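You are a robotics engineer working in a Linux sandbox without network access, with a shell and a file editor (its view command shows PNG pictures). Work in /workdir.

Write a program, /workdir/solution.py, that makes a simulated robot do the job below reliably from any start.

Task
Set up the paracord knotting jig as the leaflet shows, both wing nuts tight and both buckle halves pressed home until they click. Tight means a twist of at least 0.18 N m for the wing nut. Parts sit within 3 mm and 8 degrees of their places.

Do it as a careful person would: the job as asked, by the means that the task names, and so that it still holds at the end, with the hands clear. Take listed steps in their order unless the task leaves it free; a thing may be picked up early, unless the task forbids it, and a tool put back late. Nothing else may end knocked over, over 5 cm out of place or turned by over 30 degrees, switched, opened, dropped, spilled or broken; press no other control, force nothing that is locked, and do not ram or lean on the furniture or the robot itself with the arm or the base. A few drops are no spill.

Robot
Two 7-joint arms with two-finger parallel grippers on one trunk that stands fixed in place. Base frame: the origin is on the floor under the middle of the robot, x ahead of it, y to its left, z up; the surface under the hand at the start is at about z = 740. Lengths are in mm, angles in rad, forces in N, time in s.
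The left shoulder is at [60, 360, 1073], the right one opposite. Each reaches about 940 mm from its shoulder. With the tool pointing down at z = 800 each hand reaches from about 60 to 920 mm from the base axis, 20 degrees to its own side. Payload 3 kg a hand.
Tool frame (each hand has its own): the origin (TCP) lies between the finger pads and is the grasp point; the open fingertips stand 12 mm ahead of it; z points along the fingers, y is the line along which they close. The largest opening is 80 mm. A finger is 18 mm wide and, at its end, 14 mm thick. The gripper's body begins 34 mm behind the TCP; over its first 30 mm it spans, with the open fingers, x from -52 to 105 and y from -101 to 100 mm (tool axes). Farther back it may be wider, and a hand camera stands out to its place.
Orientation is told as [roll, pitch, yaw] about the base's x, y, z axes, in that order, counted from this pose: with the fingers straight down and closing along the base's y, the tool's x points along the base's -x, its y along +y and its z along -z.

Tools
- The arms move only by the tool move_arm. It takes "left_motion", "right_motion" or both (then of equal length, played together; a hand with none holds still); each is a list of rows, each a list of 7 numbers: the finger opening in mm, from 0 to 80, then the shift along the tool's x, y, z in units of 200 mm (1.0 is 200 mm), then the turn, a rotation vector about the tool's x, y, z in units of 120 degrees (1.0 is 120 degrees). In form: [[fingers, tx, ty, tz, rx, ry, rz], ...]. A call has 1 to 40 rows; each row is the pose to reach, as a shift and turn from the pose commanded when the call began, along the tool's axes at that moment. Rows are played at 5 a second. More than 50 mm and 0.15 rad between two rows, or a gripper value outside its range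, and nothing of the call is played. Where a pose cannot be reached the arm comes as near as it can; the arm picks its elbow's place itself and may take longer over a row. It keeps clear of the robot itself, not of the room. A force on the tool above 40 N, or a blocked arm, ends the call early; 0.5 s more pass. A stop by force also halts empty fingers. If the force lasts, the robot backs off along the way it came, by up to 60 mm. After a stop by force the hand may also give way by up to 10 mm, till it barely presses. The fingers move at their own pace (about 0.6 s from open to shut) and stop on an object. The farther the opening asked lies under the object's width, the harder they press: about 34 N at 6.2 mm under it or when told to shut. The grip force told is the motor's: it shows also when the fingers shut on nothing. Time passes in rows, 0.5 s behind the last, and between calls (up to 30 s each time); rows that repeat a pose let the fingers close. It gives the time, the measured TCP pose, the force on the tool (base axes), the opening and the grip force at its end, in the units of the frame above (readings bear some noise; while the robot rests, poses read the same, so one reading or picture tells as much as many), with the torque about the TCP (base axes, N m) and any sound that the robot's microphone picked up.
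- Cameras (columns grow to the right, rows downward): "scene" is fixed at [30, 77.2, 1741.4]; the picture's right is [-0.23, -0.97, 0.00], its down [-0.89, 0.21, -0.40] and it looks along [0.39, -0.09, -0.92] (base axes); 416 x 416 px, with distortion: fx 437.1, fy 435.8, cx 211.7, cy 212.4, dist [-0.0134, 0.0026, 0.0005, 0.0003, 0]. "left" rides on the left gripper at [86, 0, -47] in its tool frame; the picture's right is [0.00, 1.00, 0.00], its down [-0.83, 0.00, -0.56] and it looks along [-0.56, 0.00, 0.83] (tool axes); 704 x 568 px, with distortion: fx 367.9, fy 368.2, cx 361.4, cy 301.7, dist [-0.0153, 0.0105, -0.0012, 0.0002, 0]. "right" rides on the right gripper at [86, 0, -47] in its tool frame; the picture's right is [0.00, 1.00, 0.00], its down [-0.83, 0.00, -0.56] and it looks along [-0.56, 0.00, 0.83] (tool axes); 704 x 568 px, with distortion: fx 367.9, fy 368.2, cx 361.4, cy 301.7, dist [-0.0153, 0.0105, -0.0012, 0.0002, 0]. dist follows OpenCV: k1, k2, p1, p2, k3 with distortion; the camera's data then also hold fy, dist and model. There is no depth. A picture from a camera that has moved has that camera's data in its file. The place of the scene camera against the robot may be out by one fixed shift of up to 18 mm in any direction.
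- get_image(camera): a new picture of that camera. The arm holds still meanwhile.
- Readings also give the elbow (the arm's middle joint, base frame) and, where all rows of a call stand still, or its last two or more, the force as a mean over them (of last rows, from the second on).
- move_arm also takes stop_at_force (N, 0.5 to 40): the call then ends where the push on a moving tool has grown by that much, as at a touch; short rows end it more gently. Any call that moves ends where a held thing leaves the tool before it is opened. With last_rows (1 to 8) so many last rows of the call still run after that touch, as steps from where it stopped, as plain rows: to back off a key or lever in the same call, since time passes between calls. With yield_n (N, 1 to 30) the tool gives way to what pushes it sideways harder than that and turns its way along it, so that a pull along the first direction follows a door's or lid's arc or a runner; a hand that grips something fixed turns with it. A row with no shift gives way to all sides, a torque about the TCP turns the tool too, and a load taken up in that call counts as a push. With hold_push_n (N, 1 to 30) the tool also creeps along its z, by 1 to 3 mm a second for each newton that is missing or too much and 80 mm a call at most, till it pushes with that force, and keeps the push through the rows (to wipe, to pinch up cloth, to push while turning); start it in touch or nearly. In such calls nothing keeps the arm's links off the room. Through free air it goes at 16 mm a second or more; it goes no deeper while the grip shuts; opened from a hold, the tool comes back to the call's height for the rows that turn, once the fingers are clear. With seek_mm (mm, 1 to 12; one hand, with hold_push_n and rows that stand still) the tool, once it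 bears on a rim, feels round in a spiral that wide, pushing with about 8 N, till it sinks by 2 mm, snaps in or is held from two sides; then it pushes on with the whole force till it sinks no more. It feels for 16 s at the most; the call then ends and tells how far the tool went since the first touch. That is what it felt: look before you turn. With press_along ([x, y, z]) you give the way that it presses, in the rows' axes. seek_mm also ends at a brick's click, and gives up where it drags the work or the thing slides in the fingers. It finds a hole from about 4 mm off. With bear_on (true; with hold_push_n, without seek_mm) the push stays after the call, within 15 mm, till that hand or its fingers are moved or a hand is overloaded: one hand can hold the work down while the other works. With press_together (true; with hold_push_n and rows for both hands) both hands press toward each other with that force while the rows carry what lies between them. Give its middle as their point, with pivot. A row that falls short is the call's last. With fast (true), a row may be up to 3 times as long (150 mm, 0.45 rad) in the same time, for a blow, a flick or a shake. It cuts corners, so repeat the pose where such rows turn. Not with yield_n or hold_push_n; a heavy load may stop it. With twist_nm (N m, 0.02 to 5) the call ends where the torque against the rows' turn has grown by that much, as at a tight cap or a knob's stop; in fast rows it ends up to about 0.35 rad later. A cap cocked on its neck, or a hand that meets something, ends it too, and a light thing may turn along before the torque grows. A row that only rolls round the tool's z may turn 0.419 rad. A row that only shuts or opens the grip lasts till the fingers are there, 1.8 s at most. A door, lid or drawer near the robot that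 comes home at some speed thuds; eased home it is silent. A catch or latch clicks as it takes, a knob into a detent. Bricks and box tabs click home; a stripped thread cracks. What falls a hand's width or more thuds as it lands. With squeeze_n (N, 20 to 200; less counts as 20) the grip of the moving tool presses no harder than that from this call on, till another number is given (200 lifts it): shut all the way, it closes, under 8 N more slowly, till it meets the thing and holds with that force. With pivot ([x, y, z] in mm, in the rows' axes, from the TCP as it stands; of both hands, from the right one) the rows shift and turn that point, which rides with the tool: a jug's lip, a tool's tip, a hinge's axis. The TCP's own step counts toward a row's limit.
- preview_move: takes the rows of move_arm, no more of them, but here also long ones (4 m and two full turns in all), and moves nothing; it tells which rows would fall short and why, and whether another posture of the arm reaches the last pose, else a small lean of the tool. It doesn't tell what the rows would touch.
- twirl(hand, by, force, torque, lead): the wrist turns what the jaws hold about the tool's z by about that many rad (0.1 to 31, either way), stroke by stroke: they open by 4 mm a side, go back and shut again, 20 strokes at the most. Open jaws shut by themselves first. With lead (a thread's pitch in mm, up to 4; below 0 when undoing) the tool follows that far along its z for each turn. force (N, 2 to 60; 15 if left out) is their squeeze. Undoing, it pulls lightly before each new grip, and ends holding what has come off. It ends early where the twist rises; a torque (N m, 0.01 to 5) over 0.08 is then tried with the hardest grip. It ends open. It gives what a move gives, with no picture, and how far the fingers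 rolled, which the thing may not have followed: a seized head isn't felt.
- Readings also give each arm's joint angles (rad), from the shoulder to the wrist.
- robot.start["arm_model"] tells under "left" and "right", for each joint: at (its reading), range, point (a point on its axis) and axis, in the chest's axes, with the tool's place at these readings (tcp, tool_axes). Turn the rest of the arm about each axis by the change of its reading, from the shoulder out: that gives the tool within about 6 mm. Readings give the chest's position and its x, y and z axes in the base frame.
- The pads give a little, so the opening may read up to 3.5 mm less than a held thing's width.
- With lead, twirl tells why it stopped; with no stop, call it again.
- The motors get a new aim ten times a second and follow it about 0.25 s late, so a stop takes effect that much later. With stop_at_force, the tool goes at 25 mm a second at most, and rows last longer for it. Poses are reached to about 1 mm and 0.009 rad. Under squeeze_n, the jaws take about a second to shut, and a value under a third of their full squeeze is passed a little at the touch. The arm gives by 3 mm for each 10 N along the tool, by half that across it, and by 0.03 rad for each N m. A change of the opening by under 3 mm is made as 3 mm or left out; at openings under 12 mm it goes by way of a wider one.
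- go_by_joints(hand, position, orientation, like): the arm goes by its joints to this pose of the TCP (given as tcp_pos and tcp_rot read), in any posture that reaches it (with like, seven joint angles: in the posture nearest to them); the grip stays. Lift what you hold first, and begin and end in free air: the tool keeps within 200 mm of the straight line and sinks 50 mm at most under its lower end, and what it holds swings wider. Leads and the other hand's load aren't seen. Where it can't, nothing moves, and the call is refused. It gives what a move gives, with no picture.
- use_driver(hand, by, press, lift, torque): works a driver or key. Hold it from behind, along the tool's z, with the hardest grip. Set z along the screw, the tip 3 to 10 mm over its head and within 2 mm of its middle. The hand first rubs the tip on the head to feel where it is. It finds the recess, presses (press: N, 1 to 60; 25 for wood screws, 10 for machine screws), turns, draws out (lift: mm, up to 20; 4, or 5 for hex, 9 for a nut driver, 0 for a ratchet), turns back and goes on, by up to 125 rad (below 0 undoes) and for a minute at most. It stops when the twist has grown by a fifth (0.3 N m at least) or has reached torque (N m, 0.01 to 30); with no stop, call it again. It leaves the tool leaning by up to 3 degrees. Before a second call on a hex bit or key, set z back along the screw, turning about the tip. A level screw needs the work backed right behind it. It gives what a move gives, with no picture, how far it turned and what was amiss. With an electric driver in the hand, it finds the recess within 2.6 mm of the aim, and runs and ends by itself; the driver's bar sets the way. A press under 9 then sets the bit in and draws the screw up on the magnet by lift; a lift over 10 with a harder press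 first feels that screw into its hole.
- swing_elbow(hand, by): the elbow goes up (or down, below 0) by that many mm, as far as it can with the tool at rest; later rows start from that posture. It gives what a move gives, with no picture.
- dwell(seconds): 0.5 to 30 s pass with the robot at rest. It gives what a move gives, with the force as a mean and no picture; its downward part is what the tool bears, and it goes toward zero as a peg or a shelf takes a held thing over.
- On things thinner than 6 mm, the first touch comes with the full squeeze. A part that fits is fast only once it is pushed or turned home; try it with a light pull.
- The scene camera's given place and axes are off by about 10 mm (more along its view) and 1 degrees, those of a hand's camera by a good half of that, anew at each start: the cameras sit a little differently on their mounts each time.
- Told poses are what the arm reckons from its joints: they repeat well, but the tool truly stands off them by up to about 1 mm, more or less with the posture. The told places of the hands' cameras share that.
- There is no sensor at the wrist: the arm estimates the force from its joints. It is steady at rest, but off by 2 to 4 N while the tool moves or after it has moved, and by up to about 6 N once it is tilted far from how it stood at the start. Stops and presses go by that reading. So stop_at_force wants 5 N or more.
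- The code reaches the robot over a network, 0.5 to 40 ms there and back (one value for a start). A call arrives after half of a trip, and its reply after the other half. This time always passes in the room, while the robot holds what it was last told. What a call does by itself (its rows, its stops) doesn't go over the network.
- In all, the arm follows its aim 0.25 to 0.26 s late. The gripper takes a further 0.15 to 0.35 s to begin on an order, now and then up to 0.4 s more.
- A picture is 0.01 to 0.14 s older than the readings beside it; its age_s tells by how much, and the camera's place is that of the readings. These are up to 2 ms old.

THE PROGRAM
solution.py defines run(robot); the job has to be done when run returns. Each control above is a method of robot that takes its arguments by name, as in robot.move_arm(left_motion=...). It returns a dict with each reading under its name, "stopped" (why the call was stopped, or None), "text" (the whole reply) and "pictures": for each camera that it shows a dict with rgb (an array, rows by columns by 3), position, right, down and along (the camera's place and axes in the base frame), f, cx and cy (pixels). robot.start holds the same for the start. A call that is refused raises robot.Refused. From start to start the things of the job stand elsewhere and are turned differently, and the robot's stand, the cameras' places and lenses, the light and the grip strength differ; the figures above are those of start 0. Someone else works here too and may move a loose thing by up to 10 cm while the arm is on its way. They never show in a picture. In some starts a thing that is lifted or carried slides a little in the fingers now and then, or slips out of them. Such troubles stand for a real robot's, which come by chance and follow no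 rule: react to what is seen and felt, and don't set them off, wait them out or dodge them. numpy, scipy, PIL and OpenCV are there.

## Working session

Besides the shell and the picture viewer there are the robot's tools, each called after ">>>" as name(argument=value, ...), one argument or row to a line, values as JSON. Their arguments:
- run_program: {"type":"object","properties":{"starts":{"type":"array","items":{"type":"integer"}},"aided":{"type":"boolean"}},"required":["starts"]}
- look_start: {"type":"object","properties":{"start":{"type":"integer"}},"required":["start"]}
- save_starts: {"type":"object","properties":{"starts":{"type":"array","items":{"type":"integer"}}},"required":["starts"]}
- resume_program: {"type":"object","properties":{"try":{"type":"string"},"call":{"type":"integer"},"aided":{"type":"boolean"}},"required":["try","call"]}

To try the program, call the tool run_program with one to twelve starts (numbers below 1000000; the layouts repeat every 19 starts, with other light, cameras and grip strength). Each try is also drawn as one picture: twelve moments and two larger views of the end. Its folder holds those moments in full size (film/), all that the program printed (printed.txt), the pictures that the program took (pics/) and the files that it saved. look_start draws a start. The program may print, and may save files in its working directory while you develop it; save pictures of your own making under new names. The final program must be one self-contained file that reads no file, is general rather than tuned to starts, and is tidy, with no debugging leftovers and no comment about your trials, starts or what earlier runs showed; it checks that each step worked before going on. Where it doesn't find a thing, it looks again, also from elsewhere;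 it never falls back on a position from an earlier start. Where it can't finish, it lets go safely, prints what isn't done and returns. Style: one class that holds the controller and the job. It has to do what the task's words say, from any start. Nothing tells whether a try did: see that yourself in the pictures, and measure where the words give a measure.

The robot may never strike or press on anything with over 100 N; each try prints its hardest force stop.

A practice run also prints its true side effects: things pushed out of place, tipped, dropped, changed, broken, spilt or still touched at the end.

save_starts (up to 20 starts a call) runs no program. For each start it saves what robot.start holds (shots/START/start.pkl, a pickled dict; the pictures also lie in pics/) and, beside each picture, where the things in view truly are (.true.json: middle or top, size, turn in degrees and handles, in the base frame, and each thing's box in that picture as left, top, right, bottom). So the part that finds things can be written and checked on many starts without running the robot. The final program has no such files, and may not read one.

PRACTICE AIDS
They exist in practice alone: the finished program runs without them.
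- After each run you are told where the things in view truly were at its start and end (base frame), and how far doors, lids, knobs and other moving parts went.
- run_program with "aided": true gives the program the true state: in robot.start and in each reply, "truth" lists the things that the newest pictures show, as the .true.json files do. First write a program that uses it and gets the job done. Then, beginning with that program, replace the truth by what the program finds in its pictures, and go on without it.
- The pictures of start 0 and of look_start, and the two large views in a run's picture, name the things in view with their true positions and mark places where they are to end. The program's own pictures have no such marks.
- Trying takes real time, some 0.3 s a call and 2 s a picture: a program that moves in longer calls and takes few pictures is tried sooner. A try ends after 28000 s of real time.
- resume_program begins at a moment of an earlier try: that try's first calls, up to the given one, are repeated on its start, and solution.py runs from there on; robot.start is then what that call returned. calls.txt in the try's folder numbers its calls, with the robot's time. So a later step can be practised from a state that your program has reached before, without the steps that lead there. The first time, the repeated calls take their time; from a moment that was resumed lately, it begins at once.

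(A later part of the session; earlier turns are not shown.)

```bash
cd /workdir; sed -n 1,400p src/j_job.py
```

```text
# ---------------------------------------------------------------- the robot and the job

class JigSetter:
    """Sets up the knotting jig. A step that goes wrong raises RuntimeError, and is then tried afresh."""

    def __init__(self, robot):
        self.robot, self.reading = robot, robot.start
        self.hands = [Record(name=name, side=side, mount=np.eye(4), mat=None, held=None)
                      for name, side in (("left", 1), ("right", -1))]
        for hand in self.hands:
            hand.aim, hand.opening = self.tool(hand), self.read(hand, "gripper_width")
            hand.camera = inverse(hand.aim) @ told_pose(robot.start["pictures"][hand.name])
        self.scene = Record(board=None, leaflet=None, racks=[], mat=None, mat_half=None)
        self.loose, self.fitted, self.mishaps = [], [], []
        self.clicked, self.failures = False, 0

    # ------------------------------------------------------------ arms

    def read(self, hand, what):
        return self.reading[f"{hand.name}_{what}"]

    def tool(self, hand):
        turn = Rotation.from_euler("xyz", self.read(hand, "tcp_rot")).as_matrix()
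        return pose(self.read(hand, "tcp_pos"), turn @ TOOL_DOWN)

    def other(self, hand):
        return self.hands[hand is self.hands[0]]

    def mishap(self, hand, T, what):
        """Remember that this pose gave trouble, so that later plans shun it. Gives the error to raise."""
        self.mishaps.append((hand.side, T))
        return RuntimeError(what)

    def play(self, hand, poses, **options):
        """Send the tool through these poses, one a row. Tells whether that was stopped."""
        for first in range(0, len(poses), 40):
            batch = poses[first:first + 40]
            rows = [[np.clip(hand.opening, 0, 80), *D[:3, 3] / 200, *turn_of(D) / np.radians(120)] for D in inverse(hand.aim) @ batch]
            self.reading = self.robot.move_arm(**{f"{hand.name}_motion": np.array(rows).tolist()}, **options)
            short = "out of reach" in self.reading["text"]
            hand.aim = self.tool(hand) if short or self.reading["stopped"] or "hold_push_n" in options else batch[-1]
            self.clicked |= bool(re.search("heard.*(snap|click)", self.reading["text"]))
            if short:
                raise self.mishap(hand, poses[-1], f"the {hand.name} arm is at the end of its reach")
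            if self.reading["stopped"]:
                return True
        return False

    def rows(self, hand, targets, speed):
        stops = [hand.aim, *targets]
        return [T for a, b in zip(stops, targets) for T in between(hand.side, a, b, speed / 5, 0.14)]

    def move(self, hand, *targets, speed=220, rest=0, **options):
        """Move through free air, and check that the tool got there."""
        stopped = self.play(hand, self.rows(hand, targets, speed) + [targets[-1]] * rest, **options)
        if stopped or norm(self.tool(hand)[:3, 3] - targets[-1][:3, 3]) > 15:
            hand.aim = self.tool(hand)
            raise self.mishap(hand, targets[-1], f"the {hand.name} hand did not get there: {self.reading['stopped']}")

    def settle(self, hand, target, tolerance=0.7):
        """Bring the tool gently and exactly to a pose nearby."""
        for _ in range(3):
            self.move(hand, target, speed=25, rest=2, stop_at_force=12)
            miss = inverse(target) @ self.tool(hand)
            if norm(miss[:3, 3]) < tolerance and norm(turn_of(miss)) < 0.009:
                return
            hand.aim = self.tool(hand)

    def rise(self, hand, height, speed=100):
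        self.move(hand, moved(hand.aim, Z * height), speed=speed)

    def grip(self, hand, opening):
        hand.opening = max(opening, 0.0)
        self.play(hand, [hand.aim])
        return self.read(hand, "gripper_width")

    def pinches(self, hand):
        """Whether anything keeps the fingers apart."""
        return hand.held is not None and self.read(hand, "gripper_width") > hand.opening + 1

    def holds(self, hand):
        return hand.held is not None and -4.5 < self.read(hand, "gripper_width") - hand.held.width < 2.5

    def obstacles(self, *without):
        """All that is known to be in the way, as (body, pose). Low parts count as higher, for the finger ends."""
        scene, board = self.scene, self.scene.board
        things = [(RACK, T) for T in scene.racks] + [(STAND, scene.leaflet), (BOARD, board)]
        things += [(body, flat(scene.leaflet[0, 3], board[1, 3], TABLE)) for body in SURROUNDINGS]
        things += [(part.kind.body, board @ part.pose) for part in other_than(self.fitted, *without)]
        return things + [(part.kind.body, moved(part.pose, Z * 4 * (part.way.size[2] < 25)))
                         for part in other_than(self.loose, *without)]

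    def bulk(self, hand):
        """The hand and its load, also as far down as it may have slid, as (body, pose in the tool frame)."""
        if hand.held:
            slid = moved(inverse(hand.held.grip.pose), Z * SLIDE)
            return [(hand_shape(round(hand.held.width)), np.eye(4))] + [(hand.held.kind.body, at) for at in (hand.held.pose, slid)]
        return [(hand_shape(round(hand.opening)), np.eye(4))]

    def travel(self, hand, goal):
        """Move to the goal by the lowest way on which the hand and its load clear everything."""
        start, idle, side = hand.aim, self.other(hand), hand.side
        obstacles = self.obstacles() + [(body, idle.aim @ at) for body, at in self.bulk(idle)]
        room = lambda T: min(gaps(body, T @ at, obstacles).min() for body, at in self.bulk(hand))
        ends = [(T[:2, 3], room(T) - 1, np.array(leeway(side, T)[:2]) - 1) for T in (start, goal)]
        wanted = lambda T: min(18, *(gap + 0.1 * norm(T[:2, 3] - place) for place, gap, _ in ends))
        least = lambda T: np.min([(25, 10), *(spare + 0.2 * norm(T[:2, 3] - place) for place, _, spare in ends)], axis=0)
        ways, (front, middle) = [[start, goal]], self.scene.leaflet[:2, 3]
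        for aside, back, rise in product((0, 60), (0, 80, 160, -80), (0, 30, 60, 100, 150)):
            first, last = (moved(T, Y * aside * np.sign(T[1, 3] - middle) * (T[0, 3] > front)) for T in (start, goal))
            up, over = (moved(T, Z * (max(start[2, 3], goal[2, 3]) + rise - T[2, 3])) for T in (first, last))
            x = max(up[0, 3], over[0, 3]) - back
            across = [moved(T, X * (x - T[0, 3]) * (back < 0 or x < T[0, 3])) for T in (up, over)]
            ways.append([start, first, up, *across, over, last, goal])
        for way in ways if room(goal) > -1 - SLIDE / 2 * bool(hand.held) else []:
            poses = [into_reach(side, T, least(T)) for a, b in zip(way, way[1:]) if not np.allclose(a, b)
                     for T in between(side, a, b, 33, 0.135)]
            if all(room(T) >= wanted(T) for T in poses):
                return self.move(hand, *poses or [goal])
        raise self.mishap(hand, goal, f"no clear way for the {hand.name} hand")

    def park(self, hand):
        """Take the hand out of the way, and put its arm back into an easy posture."""
        place = tool_pose((320, hand.side * 500, 1050))
        if norm(hand.aim[:3, 3] - place[:3, 3]) > 1:
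            self.travel(hand, place)
            self.reading = self.robot.go_by_joints(hand=hand.name, position=place[:3, 3].tolist(),
                                                   orientation=[0, 0, 0], like=[0, -0.6, 0, 2.6, 0, 1.0, 0])

    # ------------------------------------------------------------ looking

    def look(self, hand, opening=None):
        """A picture from the hand's camera, once the arm has come to rest and the fingers are at this opening."""
        hand.opening = opening or hand.opening
        self.play(hand, [hand.aim] * (6 if abs(hand.opening - self.read(hand, "gripper_width")) > 10 else 2))
        picture = self.robot.get_image(camera=hand.name)["pictures"][hand.name]
        tool = pose(self.tool(hand)[:3, 3], told_pose(picture)[:3, :3] @ hand.camera[:3, :3].T)
        view = make_view(picture, tool @ hand.camera, hand.mount)
        view.tool, view.opening = tool, self.read(hand, "gripper_width")
        view.blockers = [(finger_cover(round(view.opening)), tool)]
        mat = mat_colour(view.image)
        view.mat = hand.mat = hand.mat if mat is None else mat
        return view

    def look_at(self, hand, point, distance, yaw=0.0, lean=0.0):
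        camera = tool_pose((0, 0, 0), yaw, lean) @ hand.camera
        self.travel(hand, into_reach(hand.side, tool_pose(point - distance * camera[:3, 2] - camera[:3, 3], yaw, lean)))
        return self.look(hand, 80)

    def find_board(self):
        """Look over the bench with both hands till the board and the leaflet behind it are found."""
        scene, grid = self.scene, make_grid((250, -600), (1000, 600), 4)
        for ahead in (450, 560, 380):
            views = []
            for hand in self.hands:
                self.move(hand, tool_pose((ahead, 25 + hand.side * 190, 1090), lean=-0.3))
                views.append(self.look(hand, 80))
                hand.mount = seat_camera(views[-1])
            score, scene.board = find_slabs(views, BOARD, "light wood", grid, TABLE + BOARD_HEIGHT, 2 * BOARD_HALF)[0]
            scene.leaflet = find_leaflet(views, scene.board)
            self.note("found", score, backing(views, LEAFLET, scene.leaflet), scene.leaflet[:3, 3])
            if score > 0.25 and backing(views, LEAFLET, scene.leaflet) > 0.17:
                return views
        raise RuntimeError("the board and the leaflet were not found")

    def get_bearings(self):
        """Gauge both cameras on the board, and find everything on the bench."""
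        scene, views = self.scene, self.find_board()
        for hand, first in zip(self.hands, list(views)):
            self.park(self.other(hand))
            spot = scene.board[:3, 3] + Y * hand.side * 70
            near = [self.look_at(hand, spot, 220, *angles) for angles in ((0, 0), (0.8, 0), (0, -0.55))]
            hand.mount, scene.board = calibrate(near, scene.board)
            first.camera = first.told @ hand.mount
            views += self.survey_side(hand)
        scene.leaflet = find_leaflet(views, scene.board)
        grid = make_grid(scene.board[:2, 3] - (450, 650), scene.board[:2, 3] + (450, 650), 4)
        scene.mat, scene.mat_half = find_mat(views, grid, TABLE)
        self.take_stock(views)

    def survey_side(self, hand):
        """Pictures from above of the hand's half of the bench: after a failure more, and from other places."""
        views, shift = [], (0, -35, 15, -70)[self.failures % 4]
        for x, y in [(-130, 40), (-130, 300), (60, 330)] + [(20, 60)] * bool(self.failures):
            place = self.scene.board[:2, 3] + (x + shift, hand.side * (y - shift))
            self.travel(hand, into_reach(hand.side, tool_pose((*place, 970), lean=-0.42)))
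            views.append(self.look(hand, 80))
        return views

    def take_stock(self, views):
        """Find the racks and the parts that are still loose."""
        scene, middle = self.scene, self.scene.board[:2, 3]
        for view in views:
            view.blockers.append((LEAFLET, scene.leaflet))
        racks = find_slabs(views, RACK, "dark wood", make_grid(middle - (330, 520), middle + (280, 520), 4),
                           scene.board[2, 3], 2 * RACK_HALF)
        scene.racks = [T for score, T in racks[:2] if score > 0.42]
        former, self.loose = self.loose, []
        if self.failures:
            self.search_places(views)
        for name in SEARCH_ORDER:
            self.search(views, KINDS[name], middle, (330, 520), False)
        for name in SEARCH_ORDER:
            self.search(views, KINDS[name], middle, (330, 520), True)
        for part in former:  # one that did not show this time gets a closer look later
            if self.missing(part.kind) and not overlaps(part, self.loose):
                self.loose.append(part)

    def missing(self, kind):
        held = [hand.held for hand in self.hands if hand.held]
        return kind.count - sum(part.kind is kind for part in self.loose + self.fitted + held)

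    def search(self, views, kind, middle, half, thorough):
        """Look for the missing parts of one kind within this distance of the middle."""
        scene, grid = self.scene, make_grid(middle - half, middle + half, 2)
        region = inside(scene.mat, scene.mat_half + 70, grid.places)
        region &= ~inside(scene.leaflet @ pose((90, 0, 0)), (90, 212), grid.places)
        fitted = [Record(kind=part.kind, pose=scene.board @ part.pose) for part in self.fitted]
        alike = [(part.kind.body, part.pose) for part in fitted if LOOKS.get(part.kind.tone, part.kind.tone) == LOOKS.get(kind.tone, kind.tone)]
        views = [behind(view, view.blockers + alike + [(RULER, scene.board)] * (LOOKS.get(kind.tone, kind.tone) == "steel")) for view in views]
        if self.missing(kind):
            self.loose += find_parts(views, kind, self.missing(kind), grid, scene, region, self.loose + fitted, thorough)

    def search_places(self, views):
        """Look for a part that has slipped from the fingers into one of its places on the jig."""
        steps = self.open_steps()
        for step in steps:
            kind, way = step.kind, step.kind.rests[0]
            if kind is steps[0].kind and self.missing(kind) and not self.part_at(step):
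                T = self.scene.board @ self.goal(step)
                yaws = np.arange(0, np.pi, 0.2) if kind.name == "wing nut" else [0]
                fit = max((lay(views, kind, way, moved(T, Z * (way.seat + rise)), yaws, 3)
                           for rise in np.arange(0, step.entry + 2, 2)), key=lambda fit: fit.score)
                self.note("place", kind.name, fit.score, (fit.pose - T)[:3, 3])
                if fit.score > 0.42 and kind.name == "wing nut":
                    self.fitted.append(Record(kind=kind, pose=inverse(self.scene.board) @ fit.pose, step=step, done=False))
                elif fit.score > 0.42:
                    self.loose.append(fit)

    def confirm(self, view, part):
        """Find the part afresh in a near view. Tells whether it still lies as it was thought to."""
        ground = part.pose @ inverse(part.way.pose)
        yaws = [0, -0.1, 0.1] if part.way.period else [0]
        ways = [part.way] if part.way.upright else [way for way in part.kind.rests if not way.upright]
        fit = max((lay([view], part.kind, way, ground, yaws, 5) for way in ways), key=lambda fit: fit.score)
        self.note("confirm", fit.score, (fit.pose - part.pose)[:2, 3], fit.way is part.way)
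        if fit.score > 0.3:
            same = part.way.rolled or not fit.way.rolled
            part.way = part.way if same else fit.way
            part.pose = fit.pose @ inverse(fit.way.pose) @ part.way.pose
            return same
        self.loose = other_than(self.loose, part)
        self.search([view], part.kind, part.pose[:2, 3], (150, 150), True)
        return False

    def gauge_load(self, hand, view):
        """Measure how the part sits in the fingers; it may have slid.

        One view tells depth poorly, so along its line of sight a small shift is not believed."""
        held, tool, body = hand.held, view.tool, hand.held.kind.body
        near = behind(view, [(fingers(view.opening), tool)])
        slack = np.array([1.0, 0.4, 1.0, 0.004, 0.008, 0.004])
        if held.kind.name == "wing nut" and held.way.upright:
            spins = [held.pose @ flat(0, 0, 0, angle) for angle in np.arange(-12, 13) * 0.04]
            held.pose, slack[5] = max(spins, key=lambda T: support(near, body, tool @ T)[0]), 0.03
        slides = [moved(tool @ held.pose, -Z * drop) for drop in np.arange(2, SLIDE + 6, 0.7)]
        turned = [tool @ pose(Z * drop, Y * angle) @ held.pose for angle in np.arange(-10, 11) * 0.04 for drop in (0, 12)]
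        guesses = [(0.0, tool @ held.pose, slack, (5, 4, 3, 2, 1.5))]  # each with its handicap
        guesses += [(0.04, T, slack, (3, 2, 1.5)) for T in sorted(slides, key=lambda T: -support(near, body, T)[0])[:3]]
        guesses += [(0.14, T, slack * [1, 1, 1, 1, 3, 1], (4, 3, 2, 1.5))
                    for _, T in sweep(near, body, turned, 12, tool[:3, [0, 2]].T, 1.5)[:6]]
        fits = [refine([near], body, T, tool, *freedom) for _, T, *freedom in guesses]
        scores = [support(near, body, T)[0] - guess[0] for T, guess in zip(fits, guesses)]
        fit = fits[np.argmax(scores)]
        shift = (fit @ inverse(held.pose) - tool)[:3, 3]
        sight = unit(apply(fit, held.way.core.mean(0)) - view.camera[:3, 3])
        across = shift - (shift @ sight) * sight
        depth = (shift @ sight) - (norm(across) > 0.9) * sight[2] * across[2] / (1 - sight[2] ** 2)
        self.note("load", max(scores), inverse(tool) @ fit @ inverse(held.pose), depth)
        if max(scores) > 0.25:
            held.pose = inverse(tool) @ moved(fit, -sight * depth * (abs(depth) < 6))
        view.blockers.append((body, tool @ held.pose))

    def gauge_board(self, view):
        """Measure where the board is now; it is light, and slides."""
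        known, fits = self.scene.board, []
        for span, angles, handicap in ((4, [0], 0.0), (40, np.arange(-12, 13) * 0.012, 0.05)):
            for _, T in sweep(view, BOARD, [known @ flat(0, 0, 0, angle) for angle in angles], span, blur=1.5)[:3]:
                seen = behind(view, view.blockers + [(part.kind.body, T @ part.pose) for part in self.fitted])
                fit = refine([seen], BOARD, T, T, [3, 3, 0, 0, 0, 0.01])
                fits.append((support(seen, BOARD, fit)[0] - handicap, fit))
            score, fit = max(fits, key=lambda option: option[0])
            if score > 0.45:
                break
        self.note("board", score, inverse(known) @ fit)
        if score < 0.3:
            raise RuntimeError("the board is not where it was")
        self.scene.board = fit

    def gauge_base(self, view, step):
        """The pose of what the step's part goes on, as this view shows it."""
        self.gauge_board(view)
        base, board = self.base(step), self.scene.board
        view.blockers += [(part.kind.body, board @ part.pose) for part in other_than(self.fitted, base)]
        view.blockers += [(BOARD, board)] * (base is not None)
        body = base.kind.body if base else only(BOARD, norm(BOARD.points - step.place[:3, 3]) < 85)
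        T = board @ base.pose if base else board
        fit = refine([view], body, T, T @ pose(step.place[:3, 3]), [1.0, 1.0, 0.3, 0, 0, 0.01 if base else 0.002])
        score = support(view, body, fit)[0]
        self.note("base", score, inverse(T @ step.place) @ fit @ step.place, view)
        return fit if score > 0.25 else T

    def shows(self, view, part):
        """How well the view bears out that a fitted part is in its place; empty where too little of it is in sight."""
        board, kind = self.scene.board, part.kind
        others = [(other.kind.body, board @ other.pose) for other in other_than(self.fitted, part)]
        view = behind(view, view.blockers[:1] + others + [(BOARD, board)])
        fit = refine([view], kind.body, board @ part.pose, board @ part.pose, [1, 1, 0.5, 0.01, 0.01, 0.05 * (kind.period > 0)])
        score, share = support(view, kind.body, fit)
        self.note("shows", kind.name, score, share, inverse(board @ part.pose) @ fit, view)
        return [score] * int(share > 0.25)

    def part_at(self, step):
        return next((part for part in self.fitted if part.step is step), None)

    def base(self, step):
        return next((part for part in self.fitted if part.kind.name == step.base), None)

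    def goal(self, step):
        """The part's place in the board's frame."""
        return self.base(step).pose @ step.place if self.base(step) else step.place

    # ------------------------------------------------------------ planning

    def hold(self, hand, grip, poses, obstacles, rooms=FINGER_ROOMS, limit=np.inf):
        """The easiest way to come down on a part with this grip, at one of these poses of the part.

        Its cost is infinite where none is in reach and leaves room for the hand."""
        best, options, least = Record(cost=limit, hand=hand, grip=grip), [], 1.6 / max(self.failures, 1)
        for T in poses:
            tool = T @ grip.pose
            cost = max(strain(hand.side, tool), strain(hand.side, above(tool, HOVER))) + 3 * abs(grip.lean)
            for side, U in self.mishaps:
                likeness_ = np.exp(-norm((U - tool)[:2, 3]) / 40 - norm(turn_of(inverse(U) @ tool)) / 0.3)
                cost += 8 * likeness_ * (side == hand.side)
            options.append((cost, T, tool))
        for cost, T, tool in sorted(options, key=lambda option: option[0]):
            for opening in np.minimum(grip.width + np.array(rooms), 80):
                hand_body = hand_shape(round(opening))
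                room = gaps(hand_body, tool, obstacles) if cost < best.cost else np.zeros(1)
                total = cost + 4 * np.exp(-room / 4).sum()
                if room.min() > least and total < best.cost and gaps(hand_body, above(tool, HOVER), obstacles).min() > 3 * least:
                    best.cost, best.pose, best.opening = total, T, opening
        best.cost = best.cost if best.cost < limit else np.inf
        return best

    def screwing(self, hand, grip, T, obstacles):
        """The hand on a nut at this pose, turned to where a half turn of it can begin."""
        middle = attitude(hand.side, T @ grip.pose)[1]
        stroke = [self.hold(hand, grip, [T @ flat(0, 0, 0, angle - middle)], obstacles, [WING_ROOM])
                  for angle in np.linspace(np.pi / 2, -np.pi / 2, 9)]
        return changed(stroke[0], cost=max(option.cost for option in stroke))

    def fittings(self, step, part=None):
        """The ways to hold the step's part at its place, cheapest first."""
        kind, T = step.kind, self.scene.board @ self.goal(step)
        grips, obstacles = fitting_grips(kind, UPRIGHT_GRIPS[kind.name][1]), nearby(self.obstacles(part), T)
        if kind.name == "wing nut":
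            options = [self.screwing(hand, grips[0], T, obstacles) for hand in self.hands]
        else:
            options = [self.hold(hand, grip, T @ turns(kind.period), obstacles, [9.0])
                       for hand in self.hands for grip in grips]
        options = [option for option in options if option.cost < np.inf]
        for option in options:
            option.turn = inverse(T) @ option.pose
            option.cost += 3 * abs(option.grip.lean) + 1.5 * (option.grip.place != grips[0].place)
        return sorted(options, key=lambda option: option.cost)

    def cheapest(self, part, options, obstacles):
        """The best of these ways (cost so far, hand, grip, details) to take the part."""
        best, poses = Record(cost=np.inf), part.pose @ turns(part.way.period)
        obstacles = nearby(obstacles, part.pose) + [(part.kind.body, part.pose)]
        for cost, hand, grip, details in options:
            if cost < best.cost:
                plan = self.hold(hand, grip, poses @ grip.slant, obstacles, limit=best.cost - cost)
                if plan.cost < np.inf:
                    best = changed(plan, cost=cost + plan.cost, part=part, turn=inverse(part.pose) @ plan.pose,
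                                   fitting=details.get("fitting"), tilt=details.get("tilt", 0.0))
        return best

    def plan_pick(self, part, fittings, obstacles):
        """The cheapest way to take the part so that it can be fitted: as it stands, handed over, or stood up first."""
        kind, way = part.kind, part.way
        if way.upright:
            options = [(f.cost, f.hand, upright_grip(kind, f.grip.place, f.grip.lean, f.grip.flip, way.seat), {"fitting": f})
                       for f in fittings]
        elif kind.name == "wing nut":
            options = [(14 * tilt ** 2, hand, grip, {"tilt": tilt})
                       for hand in self.hands for grip, tilt in tipping_grips(way) if not way.rolled]
        else:
```

```bash
cd /workdir; sed -n 400,800p src/j_job.py
```

```text
        else:
            clear = CROSSWISE_GRIPS[kind.name][0][1] + 27 * ("buckle" not in kind.name)
            options = [(f.cost + 0.5 * rank, self.other(f.hand), grip, {"fitting": f})
                       for f in fittings if f.grip.place[1] > clear and abs(f.grip.lean) < 0.2
                       for rank, grip in enumerate(giving_grips(kind))]
        return self.cheapest(part, options, obstacles)

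    def plan_carry(self, part, obstacles):
        """The cheapest way to take the part just to put it down elsewhere."""
        options = [(20 * norm(turn_of(grip.slant)), hand, grip, {})
                   for grip in carrying_grips(part.kind, part.way) for hand in self.hands]
        return self.cheapest(part, options, obstacles)

    def free_places(self, kind, way, obstacles):
        """Poses for a part on open ground of the mat or between the end blocks, the roomiest and nearest first."""
        scene = self.scene
        grid = make_grid(scene.board[:2, 3] - 450, scene.board[:2, 3] + 450, 5)
        shelf = inside(scene.board @ pose((-51, -12, 0)), (50, 37), grid.places)
        free = inside(scene.mat, scene.mat_half - 10, grid.places)
        free &= ~inside(scene.leaflet @ pose((200, 0, 0)), (210, 220), grid.places)
        for body, T in obstacles:
            if not any(body is other for other in SURROUNDINGS):
                free &= ~covers(body, T, grid.places, 0) | shelf & (body is BOARD)
        room = cv2.distanceTransform(free.astype(np.uint8), cv2.DIST_L2, 3) * grid.step
        places, options = grid.places[::4, ::4][free[::4, ::4]], []
        heights = scene.board[2, 3] - BOARD_HEIGHT * ~shelf[::4, ::4][free[::4, ::4]]
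        for yaw in np.arange(12 if way.period else 1) * np.pi / 6:
            footprint = apply(flat(0, 0, 0, yaw) @ way.pose, kind.body.sparse[::3])[:, :2]
            clear = sample(room, (places[:, None] + footprint - grid.places[0, 0]) / grid.step)[..., 0].min(1)
            options += [(norm(place - (430, 0)) / 200 + 3 * np.exp(-gap / 25), flat(*place, z, yaw) @ way.pose)
                        for place, z, gap in zip(places, heights, clear) if gap > 12]
        return [T for _, T in sorted(options, key=lambda option: option[0])]

    def plan_put(self, plan, fittings, obstacles):
        """Where to set the part down so that it can be taken again for fitting. A nut is let go of at a tilt."""
        kind, way, best = plan.part.kind, plan.part.way, Record(cost=np.inf)
        way = kind.standing if plan.tilt or way.upright else kind.lying if way.rolled else way
        let_go = pose(Z * 7 * np.sin(plan.tilt), Y * plan.tilt)
        for count, T in enumerate(self.free_places(kind, way, obstacles)[:3000]):
            spins = turns(2 * np.pi if way.period else 0)
            put = self.hold(plan.hand, plan.grip, T @ spins @ let_go, nearby(obstacles, T), [plan.opening - plan.grip.width],
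                            best.cost - 2)
            if put.cost < np.inf:
                put.part = Record(kind=kind, way=way, pose=T)
                put.cost += self.plan_pick(put.part, fittings, obstacles).cost if fittings else 0
                best = min(best, put, key=lambda option: option.cost)
            if best.cost < 8 + count / 40:
                break
        if best.cost == np.inf:
            raise RuntimeError(f"there is no place to put the {kind.name} down")
        return best

    def plan_clearing(self, parts):
        """Carry off a loose part that keeps the hand from one of these."""
        for part, other in product(parts, other_than(self.loose, *parts)):
            near = norm((other.pose - part.pose)[:2, 3]) < 170 and not other.way.seat
            if near and self.plan_carry(part, self.obstacles(part, other)).cost < np.inf:
                plan = self.plan_carry(other, self.obstacles(other))
                if plan.cost < np.inf:
                    return changed(plan, put=self.plan_put(plan, [], self.obstacles(other)))
        raise RuntimeError(f"the {parts[0].kind.name} cannot be reached")

    def plan_fetch(self, step):
        """What to pick up next for this step, and where to put it down if it cannot be fitted from that grip."""
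        fittings, parts = self.fittings(step), [part for part in self.loose if part.kind is step.kind]
        if not fittings or not parts:
            raise RuntimeError(f"the {step.kind.name} was not found" if fittings else "its place cannot be reached")
        plan = min((self.plan_pick(part, fittings, self.obstacles(part)) for part in parts), key=lambda p: p.cost)
        detour = fittings[0].cost + (12 if step.kind.name == "wing nut" else 6)
        if plan.cost > detour + 2:
            carry = min((self.plan_carry(part, self.obstacles(part)) for part in parts), key=lambda p: p.cost)
            plan = carry if carry.cost + detour < plan.cost else plan
        if plan.cost == np.inf:
            return self.plan_clearing(parts)
        if plan.fitting is None:
            plan.put = self.plan_put(plan, fittings, self.obstacles(plan.part))
        return plan

    # ------------------------------------------------------------ handling

    def pick(self, plan):
        """Take the part, after a last look at it. Tells False if it is not where it was."""
        hand, part, grip = plan.hand, plan.part, plan.grip
        self.park(self.other(hand))
        hand.opening = min(hand.opening, plan.opening)
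        self.travel(hand, above(part.pose @ plan.turn @ grip.pose, HOVER))
        if not self.confirm(self.look(hand, plan.opening), part):
            return False
        target = part.pose @ plan.turn @ grip.pose
        self.settle(hand, above(target, 30))
        if self.play(hand, self.rows(hand, [target], 25), stop_at_force=9):
            self.note("touch", self.tool(hand)[2, 3] - target[2, 3])
            if self.tool(hand)[2, 3] > target[2, 3] + 3:
                raise self.mishap(hand, target, f"the fingers met something on the way to the {part.kind.name}")
            self.rise(hand, 1.5)
        self.loose = other_than(self.loose, part)
        self.take(hand, part, part.pose @ plan.turn, grip)
        self.move(hand, above(target, 22), speed=40)
        self.move(hand, above(target, HOVER - 10), speed=100)
        if not self.holds(hand) and self.pinches(hand):
            self.lower(hand, target)
        self.check_load(hand)
        return True

    def take(self, hand, part, T, grip):
        """Shut the fingers on the part at this pose."""
        slip = (inverse(self.tool(hand)) @ T @ grip.pose)[:3, 3] * (1, 0, 1)
        width = np.clip(self.grip(hand, grip.width - 9), grip.width, grip.width + 1.5)
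        hand.held = Record(kind=part.kind, way=part.way, pose=moved(inverse(grip.pose), slip), width=width, grip=grip)
        if not self.holds(hand):
            self.note("width", self.read(hand, "gripper_width"), hand.held.width, self.tool(hand)[:3, 3])
            raise self.mishap(hand, hand.aim, f"the {hand.name} hand missed the {part.kind.name}")

    def put_down(self, put):
        hand = put.hand
        target = put.pose @ inverse(hand.held.pose)
        self.travel(hand, moved(target, Z * 45))
        self.check_load(hand)
        self.settle(hand, moved(target, Z * (SLIDE + 5)))
        ends = apply(put.part.way.pose @ inverse(put.part.pose) @ target, box(both(9), both(put.opening / 2 + 14), [12.4]))
        self.lower(hand, moved(target, Z * max(0.5, 1 - ends[:, 2].min())))
        self.release(hand, put.opening)
        self.loose.append(put.part)
        self.rise(hand, 60)

    def hand_over(self, taker, grip):
        """Pass a part that was taken lying to the other hand, which takes it by its head."""
        giver = self.other(taker)
        part = giver.held
        self.travel(giver, tool_pose((max(self.scene.board[0, 3] - 130, 410), 0, 940), taker.side * np.pi / 2, 0.87))
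        self.check_load(giver)
        self.gauge_load(giver, self.look(giver))
        T = min((self.tool(giver) @ part.pose @ turn for turn in turns(np.pi)),
                key=lambda T: strain(taker.side, T @ grip.pose))
        taker.opening = grip.width + 12
        self.travel(taker, T @ grip.pose @ pose(-Z * 70))
        self.settle(taker, T @ grip.pose @ pose(-Z * 25))
        self.move(taker, T @ grip.pose, speed=25, stop_at_force=9)
        self.take(taker, Record(kind=part.kind, way=part.kind.standing), T, grip)
        self.release(giver, part.width + 14)
        self.move(giver, giver.aim @ pose(-Z * 80), speed=100)
        self.park(giver)
        self.check_load(taker)

    def check_load(self, hand):
        if not self.holds(hand):
            self.note("width", self.read(hand, "gripper_width"), hand.held.width, self.tool(hand)[:3, 3])
            raise RuntimeError(f"the {hand.held.kind.name} does not sit in the {hand.name} hand")

    def release(self, hand, opening):
        self.grip(hand, opening)
        hand.held = None

    def lower(self, hand, target, speed=15):
        """Let the tool down to the target, or until it meets something."""
        return self.play(hand, self.rows(hand, [target], speed), stop_at_force=7)

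    def press(self, hand, force, rows, **options):
        """Press straight down with this force."""
        down = hand.aim[:3, :3].T @ -Z
        self.play(hand, [hand.aim] * rows, hold_push_n=force, press_along=down.tolist(), **options)

    def line_up(self, hand, step, turn):
        """Bring the held part right over its place. Gives the tool's pose for the part in place."""
        target = self.scene.board @ self.goal(step) @ turn @ inverse(hand.held.pose)
        self.travel(hand, moved(target, Z * (step.entry + SLIDE + 5)))
        self.check_load(hand)
        view = self.look(hand)
        self.gauge_load(hand, view)
        target = self.gauge_base(view, step) @ step.place @ turn @ inverse(hand.held.pose)
        if gaps(hand_shape(round(hand.held.width)), target, self.obstacles()).min() < -1 or strain(hand.side, target) == np.inf:
            raise RuntimeError(f"the {step.kind.name} sits too badly in the fingers")
        return target

    def enter(self, hand, step, target):
        """Let the part gently into the mouth of its place, and on down. One that would tip on a rim is tried further aside."""
        for aside in PROBES[:None if step.kind.name == "rod block" else 1]:
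            aim = moved(target, self.scene.board[:3, :2] @ aside)
            self.settle(hand, moved(aim, Z * (step.entry + 3)), 0.5)
            stopped = self.lower(hand, moved(aim, Z * max(step.entry - 5, -3)), 7)
            self.note("mouth", stopped, self.tool(hand)[2, 3] - target[2, 3])
            if not stopped:
                return self.lower(hand, moved(aim, -Z * 3))

    def insert(self, hand, step, turn):
        """Put the held part in its place."""
        for _ in range(3):
            target = self.line_up(hand, step, turn)
            self.enter(hand, step, target)
            short = self.tool(hand)[2, 3] - target[2, 3]
            self.note("lower", short, (inverse(target) @ self.tool(hand))[:3, 3])
            for rows, options in ((9, {}), (3, {"seek_mm": 2.5}), (3, {"seek_mm": 3.5})):
                if short > step.rest:
                    self.press(hand, 9, rows, **options)
                    short = self.tool(hand)[2, 3] - target[2, 3]
                    self.note("feel", short, (inverse(target) @ self.tool(hand))[:3, 3])
            self.check_load(hand)
            if short <= step.rest:
                return target
            self.rise(hand, max(step.entry + 15 - short, 5), speed=40)
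        raise RuntimeError(f"the {step.kind.name} does not go into its place")

    def twist(self, hand, start, angle, **options):
        """Turn the nut on to this angle from the start of the stroke. Tells whether it got tight."""
        end = start @ pose(Z * angle / (2 * np.pi) * PITCH, Z * angle)
        while self.play(hand, self.rows(hand, [end], 50), twist_nm=TIGHT, **options):
            firm = self.play(hand, [hand.aim @ pose(turn=Z * 0.03 * i) for i in range(1, 16)], twist_nm=TIGHT)
            self.note("twist", firm, attitude(hand.side, self.tool(hand))[1])
            if firm or attitude(hand.side, hand.aim)[1] < attitude(hand.side, end)[1]:
                return firm
        return False

    def take_nut(self, hand, start):
        """Shut the fingers on the hub of a nut on its stud; they turn its wings into line. Tells whether they hold it."""
        width = UPRIGHT_GRIPS["wing nut"][0]
        for angle in (0, np.pi / 2):
            self.move(hand, start @ pose(turn=Z * angle), rest=1)
            self.settle(hand, hand.aim)
            if abs(self.grip(hand, width - 9) - width) < 3.5:
                return True
            self.grip(hand, width + WING_ROOM)
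        return False

    def screw_down(self, nut, fitting):
        """Run the nut down its stud by half turns till it is tight."""
        hand, step = fitting.hand, nut.step
        for stroke in range(24):
            if stroke % 4 == 0:
                start = self.gauge_base(self.look(hand, fitting.opening), step) @ step.place @ fitting.turn @ fitting.grip.pose
            if not self.take_nut(hand, start):
                break
            tight = self.twist(hand, start, np.pi, **{"hold_push_n": 4} if stroke == 12 or self.failures and not stroke else {})
            self.grip(hand, fitting.opening)
            if tight:
                nut.pose = step.place @ flat(0, 0, 0, yaw_of(inverse(self.scene.board) @ hand.aim @ inverse(fitting.grip.pose)))
                self.note("strokes", stroke)
                return
        self.fitted = other_than(self.fitted, nut)
        raise RuntimeError("the wing nut does not get tight")

    def click_home(self, hand, target):
        """Press a buckle half onto its mate till it clicks, and take the load off again."""
        for force in (18, 30):
            if not self.clicked:
                self.press(hand, force, 6)
                self.note("press", force, self.clicked, self.tool(hand)[2, 3] - target[2, 3], self.read(hand, "contact_force"))
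        self.press(hand, 2, 6)
        self.note("unload", self.tool(hand)[2, 3] - target[2, 3], self.read(hand, "contact_force"))
        if not self.clicked:
            raise RuntimeError(f"the {hand.held.kind.name} does not click")

    # ------------------------------------------------------------ the job

    def fetch(self, step):
        """Get a part for this step into a hand, upright. Gives the way to fit it."""
        for _ in range(8):
            plan = self.plan_fetch(step)
            self.note("plan", plan)
            if not self.pick(plan):
                continue
            if plan.fitting is None:
                self.put_down(plan.put)
                continue
            if not plan.part.way.upright:
                self.hand_over(plan.fitting.hand, plan.fitting.grip)
            return plan.fitting
        raise RuntimeError(f"no {step.kind.name} could be taken")

    def put_in(self, step):
        """Fetch a part and put it in its place; a nut gets its first half turn. Gives the way it was held."""
        fitting = self.fetch(step)
        hand, self.clicked = fitting.hand, False
        target = self.insert(hand, step, fitting.turn)
        if "buckle" in step.kind.name:
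            self.click_home(hand, target)
        hand.held = None
        self.fitted.append(Record(kind=step.kind, pose=self.goal(step) @ fitting.turn, step=step, done=False))
        if step.kind.name == "wing nut":
            self.twist(hand, hand.aim, np.pi, hold_push_n=4)
        self.grip(hand, fitting.opening)
        return fitting

    def go_back_to(self, part):
        """Bring an open hand to a part that is in its place. Gives the way to hold it."""
        fitting = self.fittings(part.step, part)[0]
        self.park(self.other(fitting.hand))
        fitting.hand.opening = fitting.opening
        self.travel(fitting.hand, moved(fitting.pose @ fitting.grip.pose, Z * 45))
        self.gauge_board(self.look(fitting.hand))
        self.settle(fitting.hand, self.scene.board @ self.goal(part.step) @ fitting.turn @ fitting.grip.pose)
        return fitting

    def do_step(self, step):
        """Do one step of the leaflet, or what is left of it, and look whether the part sits in its place."""
        fitting = self.go_back_to(self.part_at(step)) if self.part_at(step) else self.put_in(step)
        hand, part = fitting.hand, self.part_at(step)
        if step.kind.name == "wing nut":
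            self.screw_down(part, fitting)
        part.done = True
        self.rise(hand, 55)
        self.check_places([self.look(hand)], [part])

    def doubtful(self, views, parts, least):
        """The fitted parts that these views should show in their places, but do not."""
        scores = [[] for _ in parts]
        for view in views:
            self.gauge_board(view)
            for part, found in zip(parts, scores):
                found += self.shows(view, part)
        return [part for part, found in zip(parts, scores) if max(found, default=1) < least]

    def check_places(self, views, parts):
        """Strike off a part that shows in its place neither in these views nor in two closer ones."""
        for part in self.doubtful(views, [part for part in parts if part.kind.name not in FELT_HOME], 0.4):
            place = apply(self.scene.board @ part.pose, part.kind.standing.core.mean(0))
            hand = self.hands[int(place[1] < 0)]
            self.park(self.other(hand))
            if self.doubtful([self.look_at(hand, place, 200, 0, lean) for lean in (0, -0.4)], [part], 0.3):
                self.fitted = other_than(self.fitted, part)
                raise RuntimeError(f"the {part.kind.name} is not in its place")

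    def inspect(self):
        """Look at the whole jig from both ends."""
        views = []
        for hand in self.hands:
            self.park(self.other(hand))
            views += [self.look_at(hand, self.scene.board[:3, 3] + (0, hand.side * aside, 30), 230, 0, lean)
                      for aside, lean in ((150, 0), (60, -0.4))]
        self.check_places(views, self.fitted)

    def free_hands(self):
        """Draw both hands back from what they touch, and set down what they hold."""
        for hand in sorted(self.hands, key=self.holds):
            hand.aim, width = self.tool(hand), self.read(hand, "gripper_width")
            if self.holds(hand) or self.pinches(hand) and hand.aim[2, 3] > TABLE + 60 and not self.other(hand).held:
                hand.held.width = width
                self.play(hand, self.rows(hand, [moved(hand.aim, Z * 50)], 40), stop_at_force=12)
            else:
                self.release(hand, max(width + 4, hand.held.width + 6) if hand.held else hand.opening)
                if hand.aim[2, 3] < TABLE + 250:
                    self.play(hand, self.rows(hand, [hand.aim @ pose(-Z * 50)], 40), stop_at_force=12)
        for hand in sorted(self.hands, key=self.holds):
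            if self.holds(hand):
                plan = Record(hand=hand, part=hand.held, grip=hand.held.grip, opening=hand.held.grip.width + 10, tilt=0.0)
                self.put_down(self.plan_put(plan, [], self.obstacles()))
            hand.held = None
            self.park(hand)

    def recover(self):
        """Empty the hands and look for all the loose parts again, each time from other places."""
        self.free_hands()
        views = []
        for hand in self.hands:
            self.park(self.other(hand))
            views += self.survey_side(hand)
            self.gauge_board(views[-1])
        self.take_stock(views)

    def withdraw(self):
        """Leave the hands empty and clear. Where that fails, a load is set down right under the hand."""
        try:
            self.free_hands()
        except (RuntimeError, self.robot.Refused):
            for hand in self.hands:
                with suppress(RuntimeError, self.robot.Refused):
                    if self.pinches(hand):
                        self.lower(hand, moved(hand.aim, Z * (TABLE + 13 - hand.aim[2, 3])))
                        self.release(hand, hand.held.width + 10)
                    self.rise(hand, max(900 - hand.aim[2, 3], 0), speed=40)

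    def open_steps(self):
        return [step for step in STEPS if not (self.part_at(step) and self.part_at(step).done)]

    def run(self):
        inspected = False
        for _ in range(5 * len(STEPS)):
            try:
                if self.scene.mat is None:
                    self.get_bearings()
                elif self.failures:
                    self.recover()
                if self.open_steps():
                    self.do_step(self.open_steps()[0])
                else:
                    self.inspect()
                    inspected = True
                self.failures = 0
            except (RuntimeError, self.robot.Refused) as trouble:
                print(f"Trouble: {trouble}")
                self.failures += 1
            if inspected or self.failures == 8:
                break
        if self.scene.leaflet is not None:
            self.withdraw()
        for name in dict.fromkeys(step.kind.name for step in self.open_steps()):
            print(f"Not done: {name}")
        print("The jig is set up." if inspected else "The job is not finished.")


def run(robot):
    JigSetter(robot).run()
```

```bash
cd /workdir; cat dev/x6.py; cat dev/t24.py; cat dev/build.py; python dev/build.py dev/x6.py; cat dev/lg.sh dev/tr.sh
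```

```text
def experiment(j):
    j.failures = CFG.get('recover', j.failures)
    j.run()
"""t24.py run:k ... : offline stock after drop k"""
exec(open('/workdir/dev/dr.py').read().split("\nif __name__")[0])
def setup(d,which=0):
    s=d.stocks[which]; cks=sorted(int(x.split('ck')[-1][:-4]) for x in glob.glob(f'/workdir/runs/{d.run}/ck*.pkl')); ck=max(k for k in cks if k<s[2][0])
    st=_U(open(f'/workdir/runs/{d.run}/ck{ck}.pkl','rb')).load()[1]
    j=JigSetter.__new__(JigSetter); j.__dict__.update(st); j.failures=1; j.note=lambda *a:None; j.scene.board=s[3]
    for h in j.hands: h.held=None
    V=[view_of(d.run,c,d.N) for c in s[2]]
    for v in V: v.mat=v.mat if v.mat is not None else j.hands[v.hand=='right'].mat
    return j,V
if __name__=='__main__':
  D={}; ims=[]
  for a in sys.argv[2:]:
    run,ks=a.split(':'); run='036_start'+run if len(run)<4 else run
    for k in eval(f'[{ks}]'):
        d=D.setdefault(run,drops(run))[k]; j,V=setup(d); old=list(j.loose); t=time.time(); j.take_stock(V)
        new=[p for p in j.loose if not any(p.kind is o.kind and norm(p.pose[:3,3]-o.pose[:3,3])<4 for o in old)]
        def desc(p):
            b=np.vstack(p.kind.body.pieces); c=apply(p.pose,(b.min(0)+b.max(0))/2)
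            return f"{p.kind.name} {getattr(p,'score',0):.2f} {c.round()} tilt {np.degrees(np.arccos(p.pose[2,2])):.0f} {'U' if p.way.upright else 'L'}"
        try: pl=j.plan_fetch(j.open_steps()[0]); pl=f"{pl.part.kind.name[:3]} {pl.part.pose[:2,3].round()} cost {pl.cost:.1f} {'fit' if pl.fitting else 'carry'}"
        except RuntimeError as e: pl=str(e)
        print(run[4:],k,d.kind,d.true and (d.true['centre'],d.true.get('tilt')),'->',[desc(p) for p in new],[k.name for k in KINDS.values() if j.missing(k)] or '','|',pl,round(time.time()-t),flush=True)
        for p in [p for p in new if p.kind.name==d.kind][:1]:
            c=apply(p.pose,p.way.core.mean(0)); v=max(V,key=lambda v:support(v,p.kind.body,p.pose)[1]-norm(v.camera[:3,3]-c)/2000)
            im=draw(v,[(p.kind.body,p.pose)],c,r=80,z=2); cv2.putText(im,f'{run[4:]} {k}',(3,14),0,0.5,(255,255,0)); ims.append(im)
  if ims: sheet(ims,5,f'/workdir/dev/v/{sys.argv[1]}.png')
"""build.py <experiment file|final> [checkpoint.pkl] [key=value ...]"""
import sys,glob,base64,re
src=''.join(open(f).read() for f in sorted(glob.glob('/workdir/src/[a-z]_*.py')))
if sys.argv[1]=='final':
    src=''.join(l for l in src.splitlines(True) if not l.strip().startswith('self.note(')).rstrip()+'\n'
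else:
    cfg={}
    for a in sys.argv[2:]:
        if a.endswith('.pkl'): cfg['resume']=base64.b64encode(open(a,'rb').read()).decode()
        else: k,v=a.split('=',1); cfg[k]=eval(v)
    src+=f'\nCFG={cfg!r}\n'+open('/workdir/dev/harness.py').read()+open(sys.argv[1]).read()
compile(src,'solution.py','exec'); open('/workdir/solution.py','w').write(src); print(len(src.splitlines()),'lines')
1841 lines
#!/bin/bash
# lg.sh run from to : compact log
awk -v a=${2:-0} -v b=${3:-99999} '{n=$1; gsub(/\[/,"",n); if (n ~ /^[0-9]+$/) cur=n+0; if (cur>=a && cur<=b) print}' runs/$1/log.txt | grep -v "torque grew\|twist False" | sed 's/stopped in row/row/; s/; the commanded.*//; s/the force on the tool changed by as much as was asked/FORCE/; s/it sank and bears again, or is held from two sides/sank/; s/tool went since the first touch/went/; s/  */ /g; s/\[ /[/g' | cut -c1-${4:-150}
#!/bin/bash
# tr.sh run [before] [after]
for r in runs/$1*; do grep -q ^Trouble $r/log.txt && echo "## $r"; grep -v "torque grew\|twist False\| shows \|heard: thud" $r/log.txt | grep -B${2:-2} -A${3:-0} "^Trouble" | sed 's/stopped in row/row/; s/; the commanded.*//; s/the force on the tool changed by as much as was asked/FORCE/; s/  */ /g; s/\[ /[/g; s/the .* hand did not get there: //' | grep -v "^--" | cut -c1-130; done
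```

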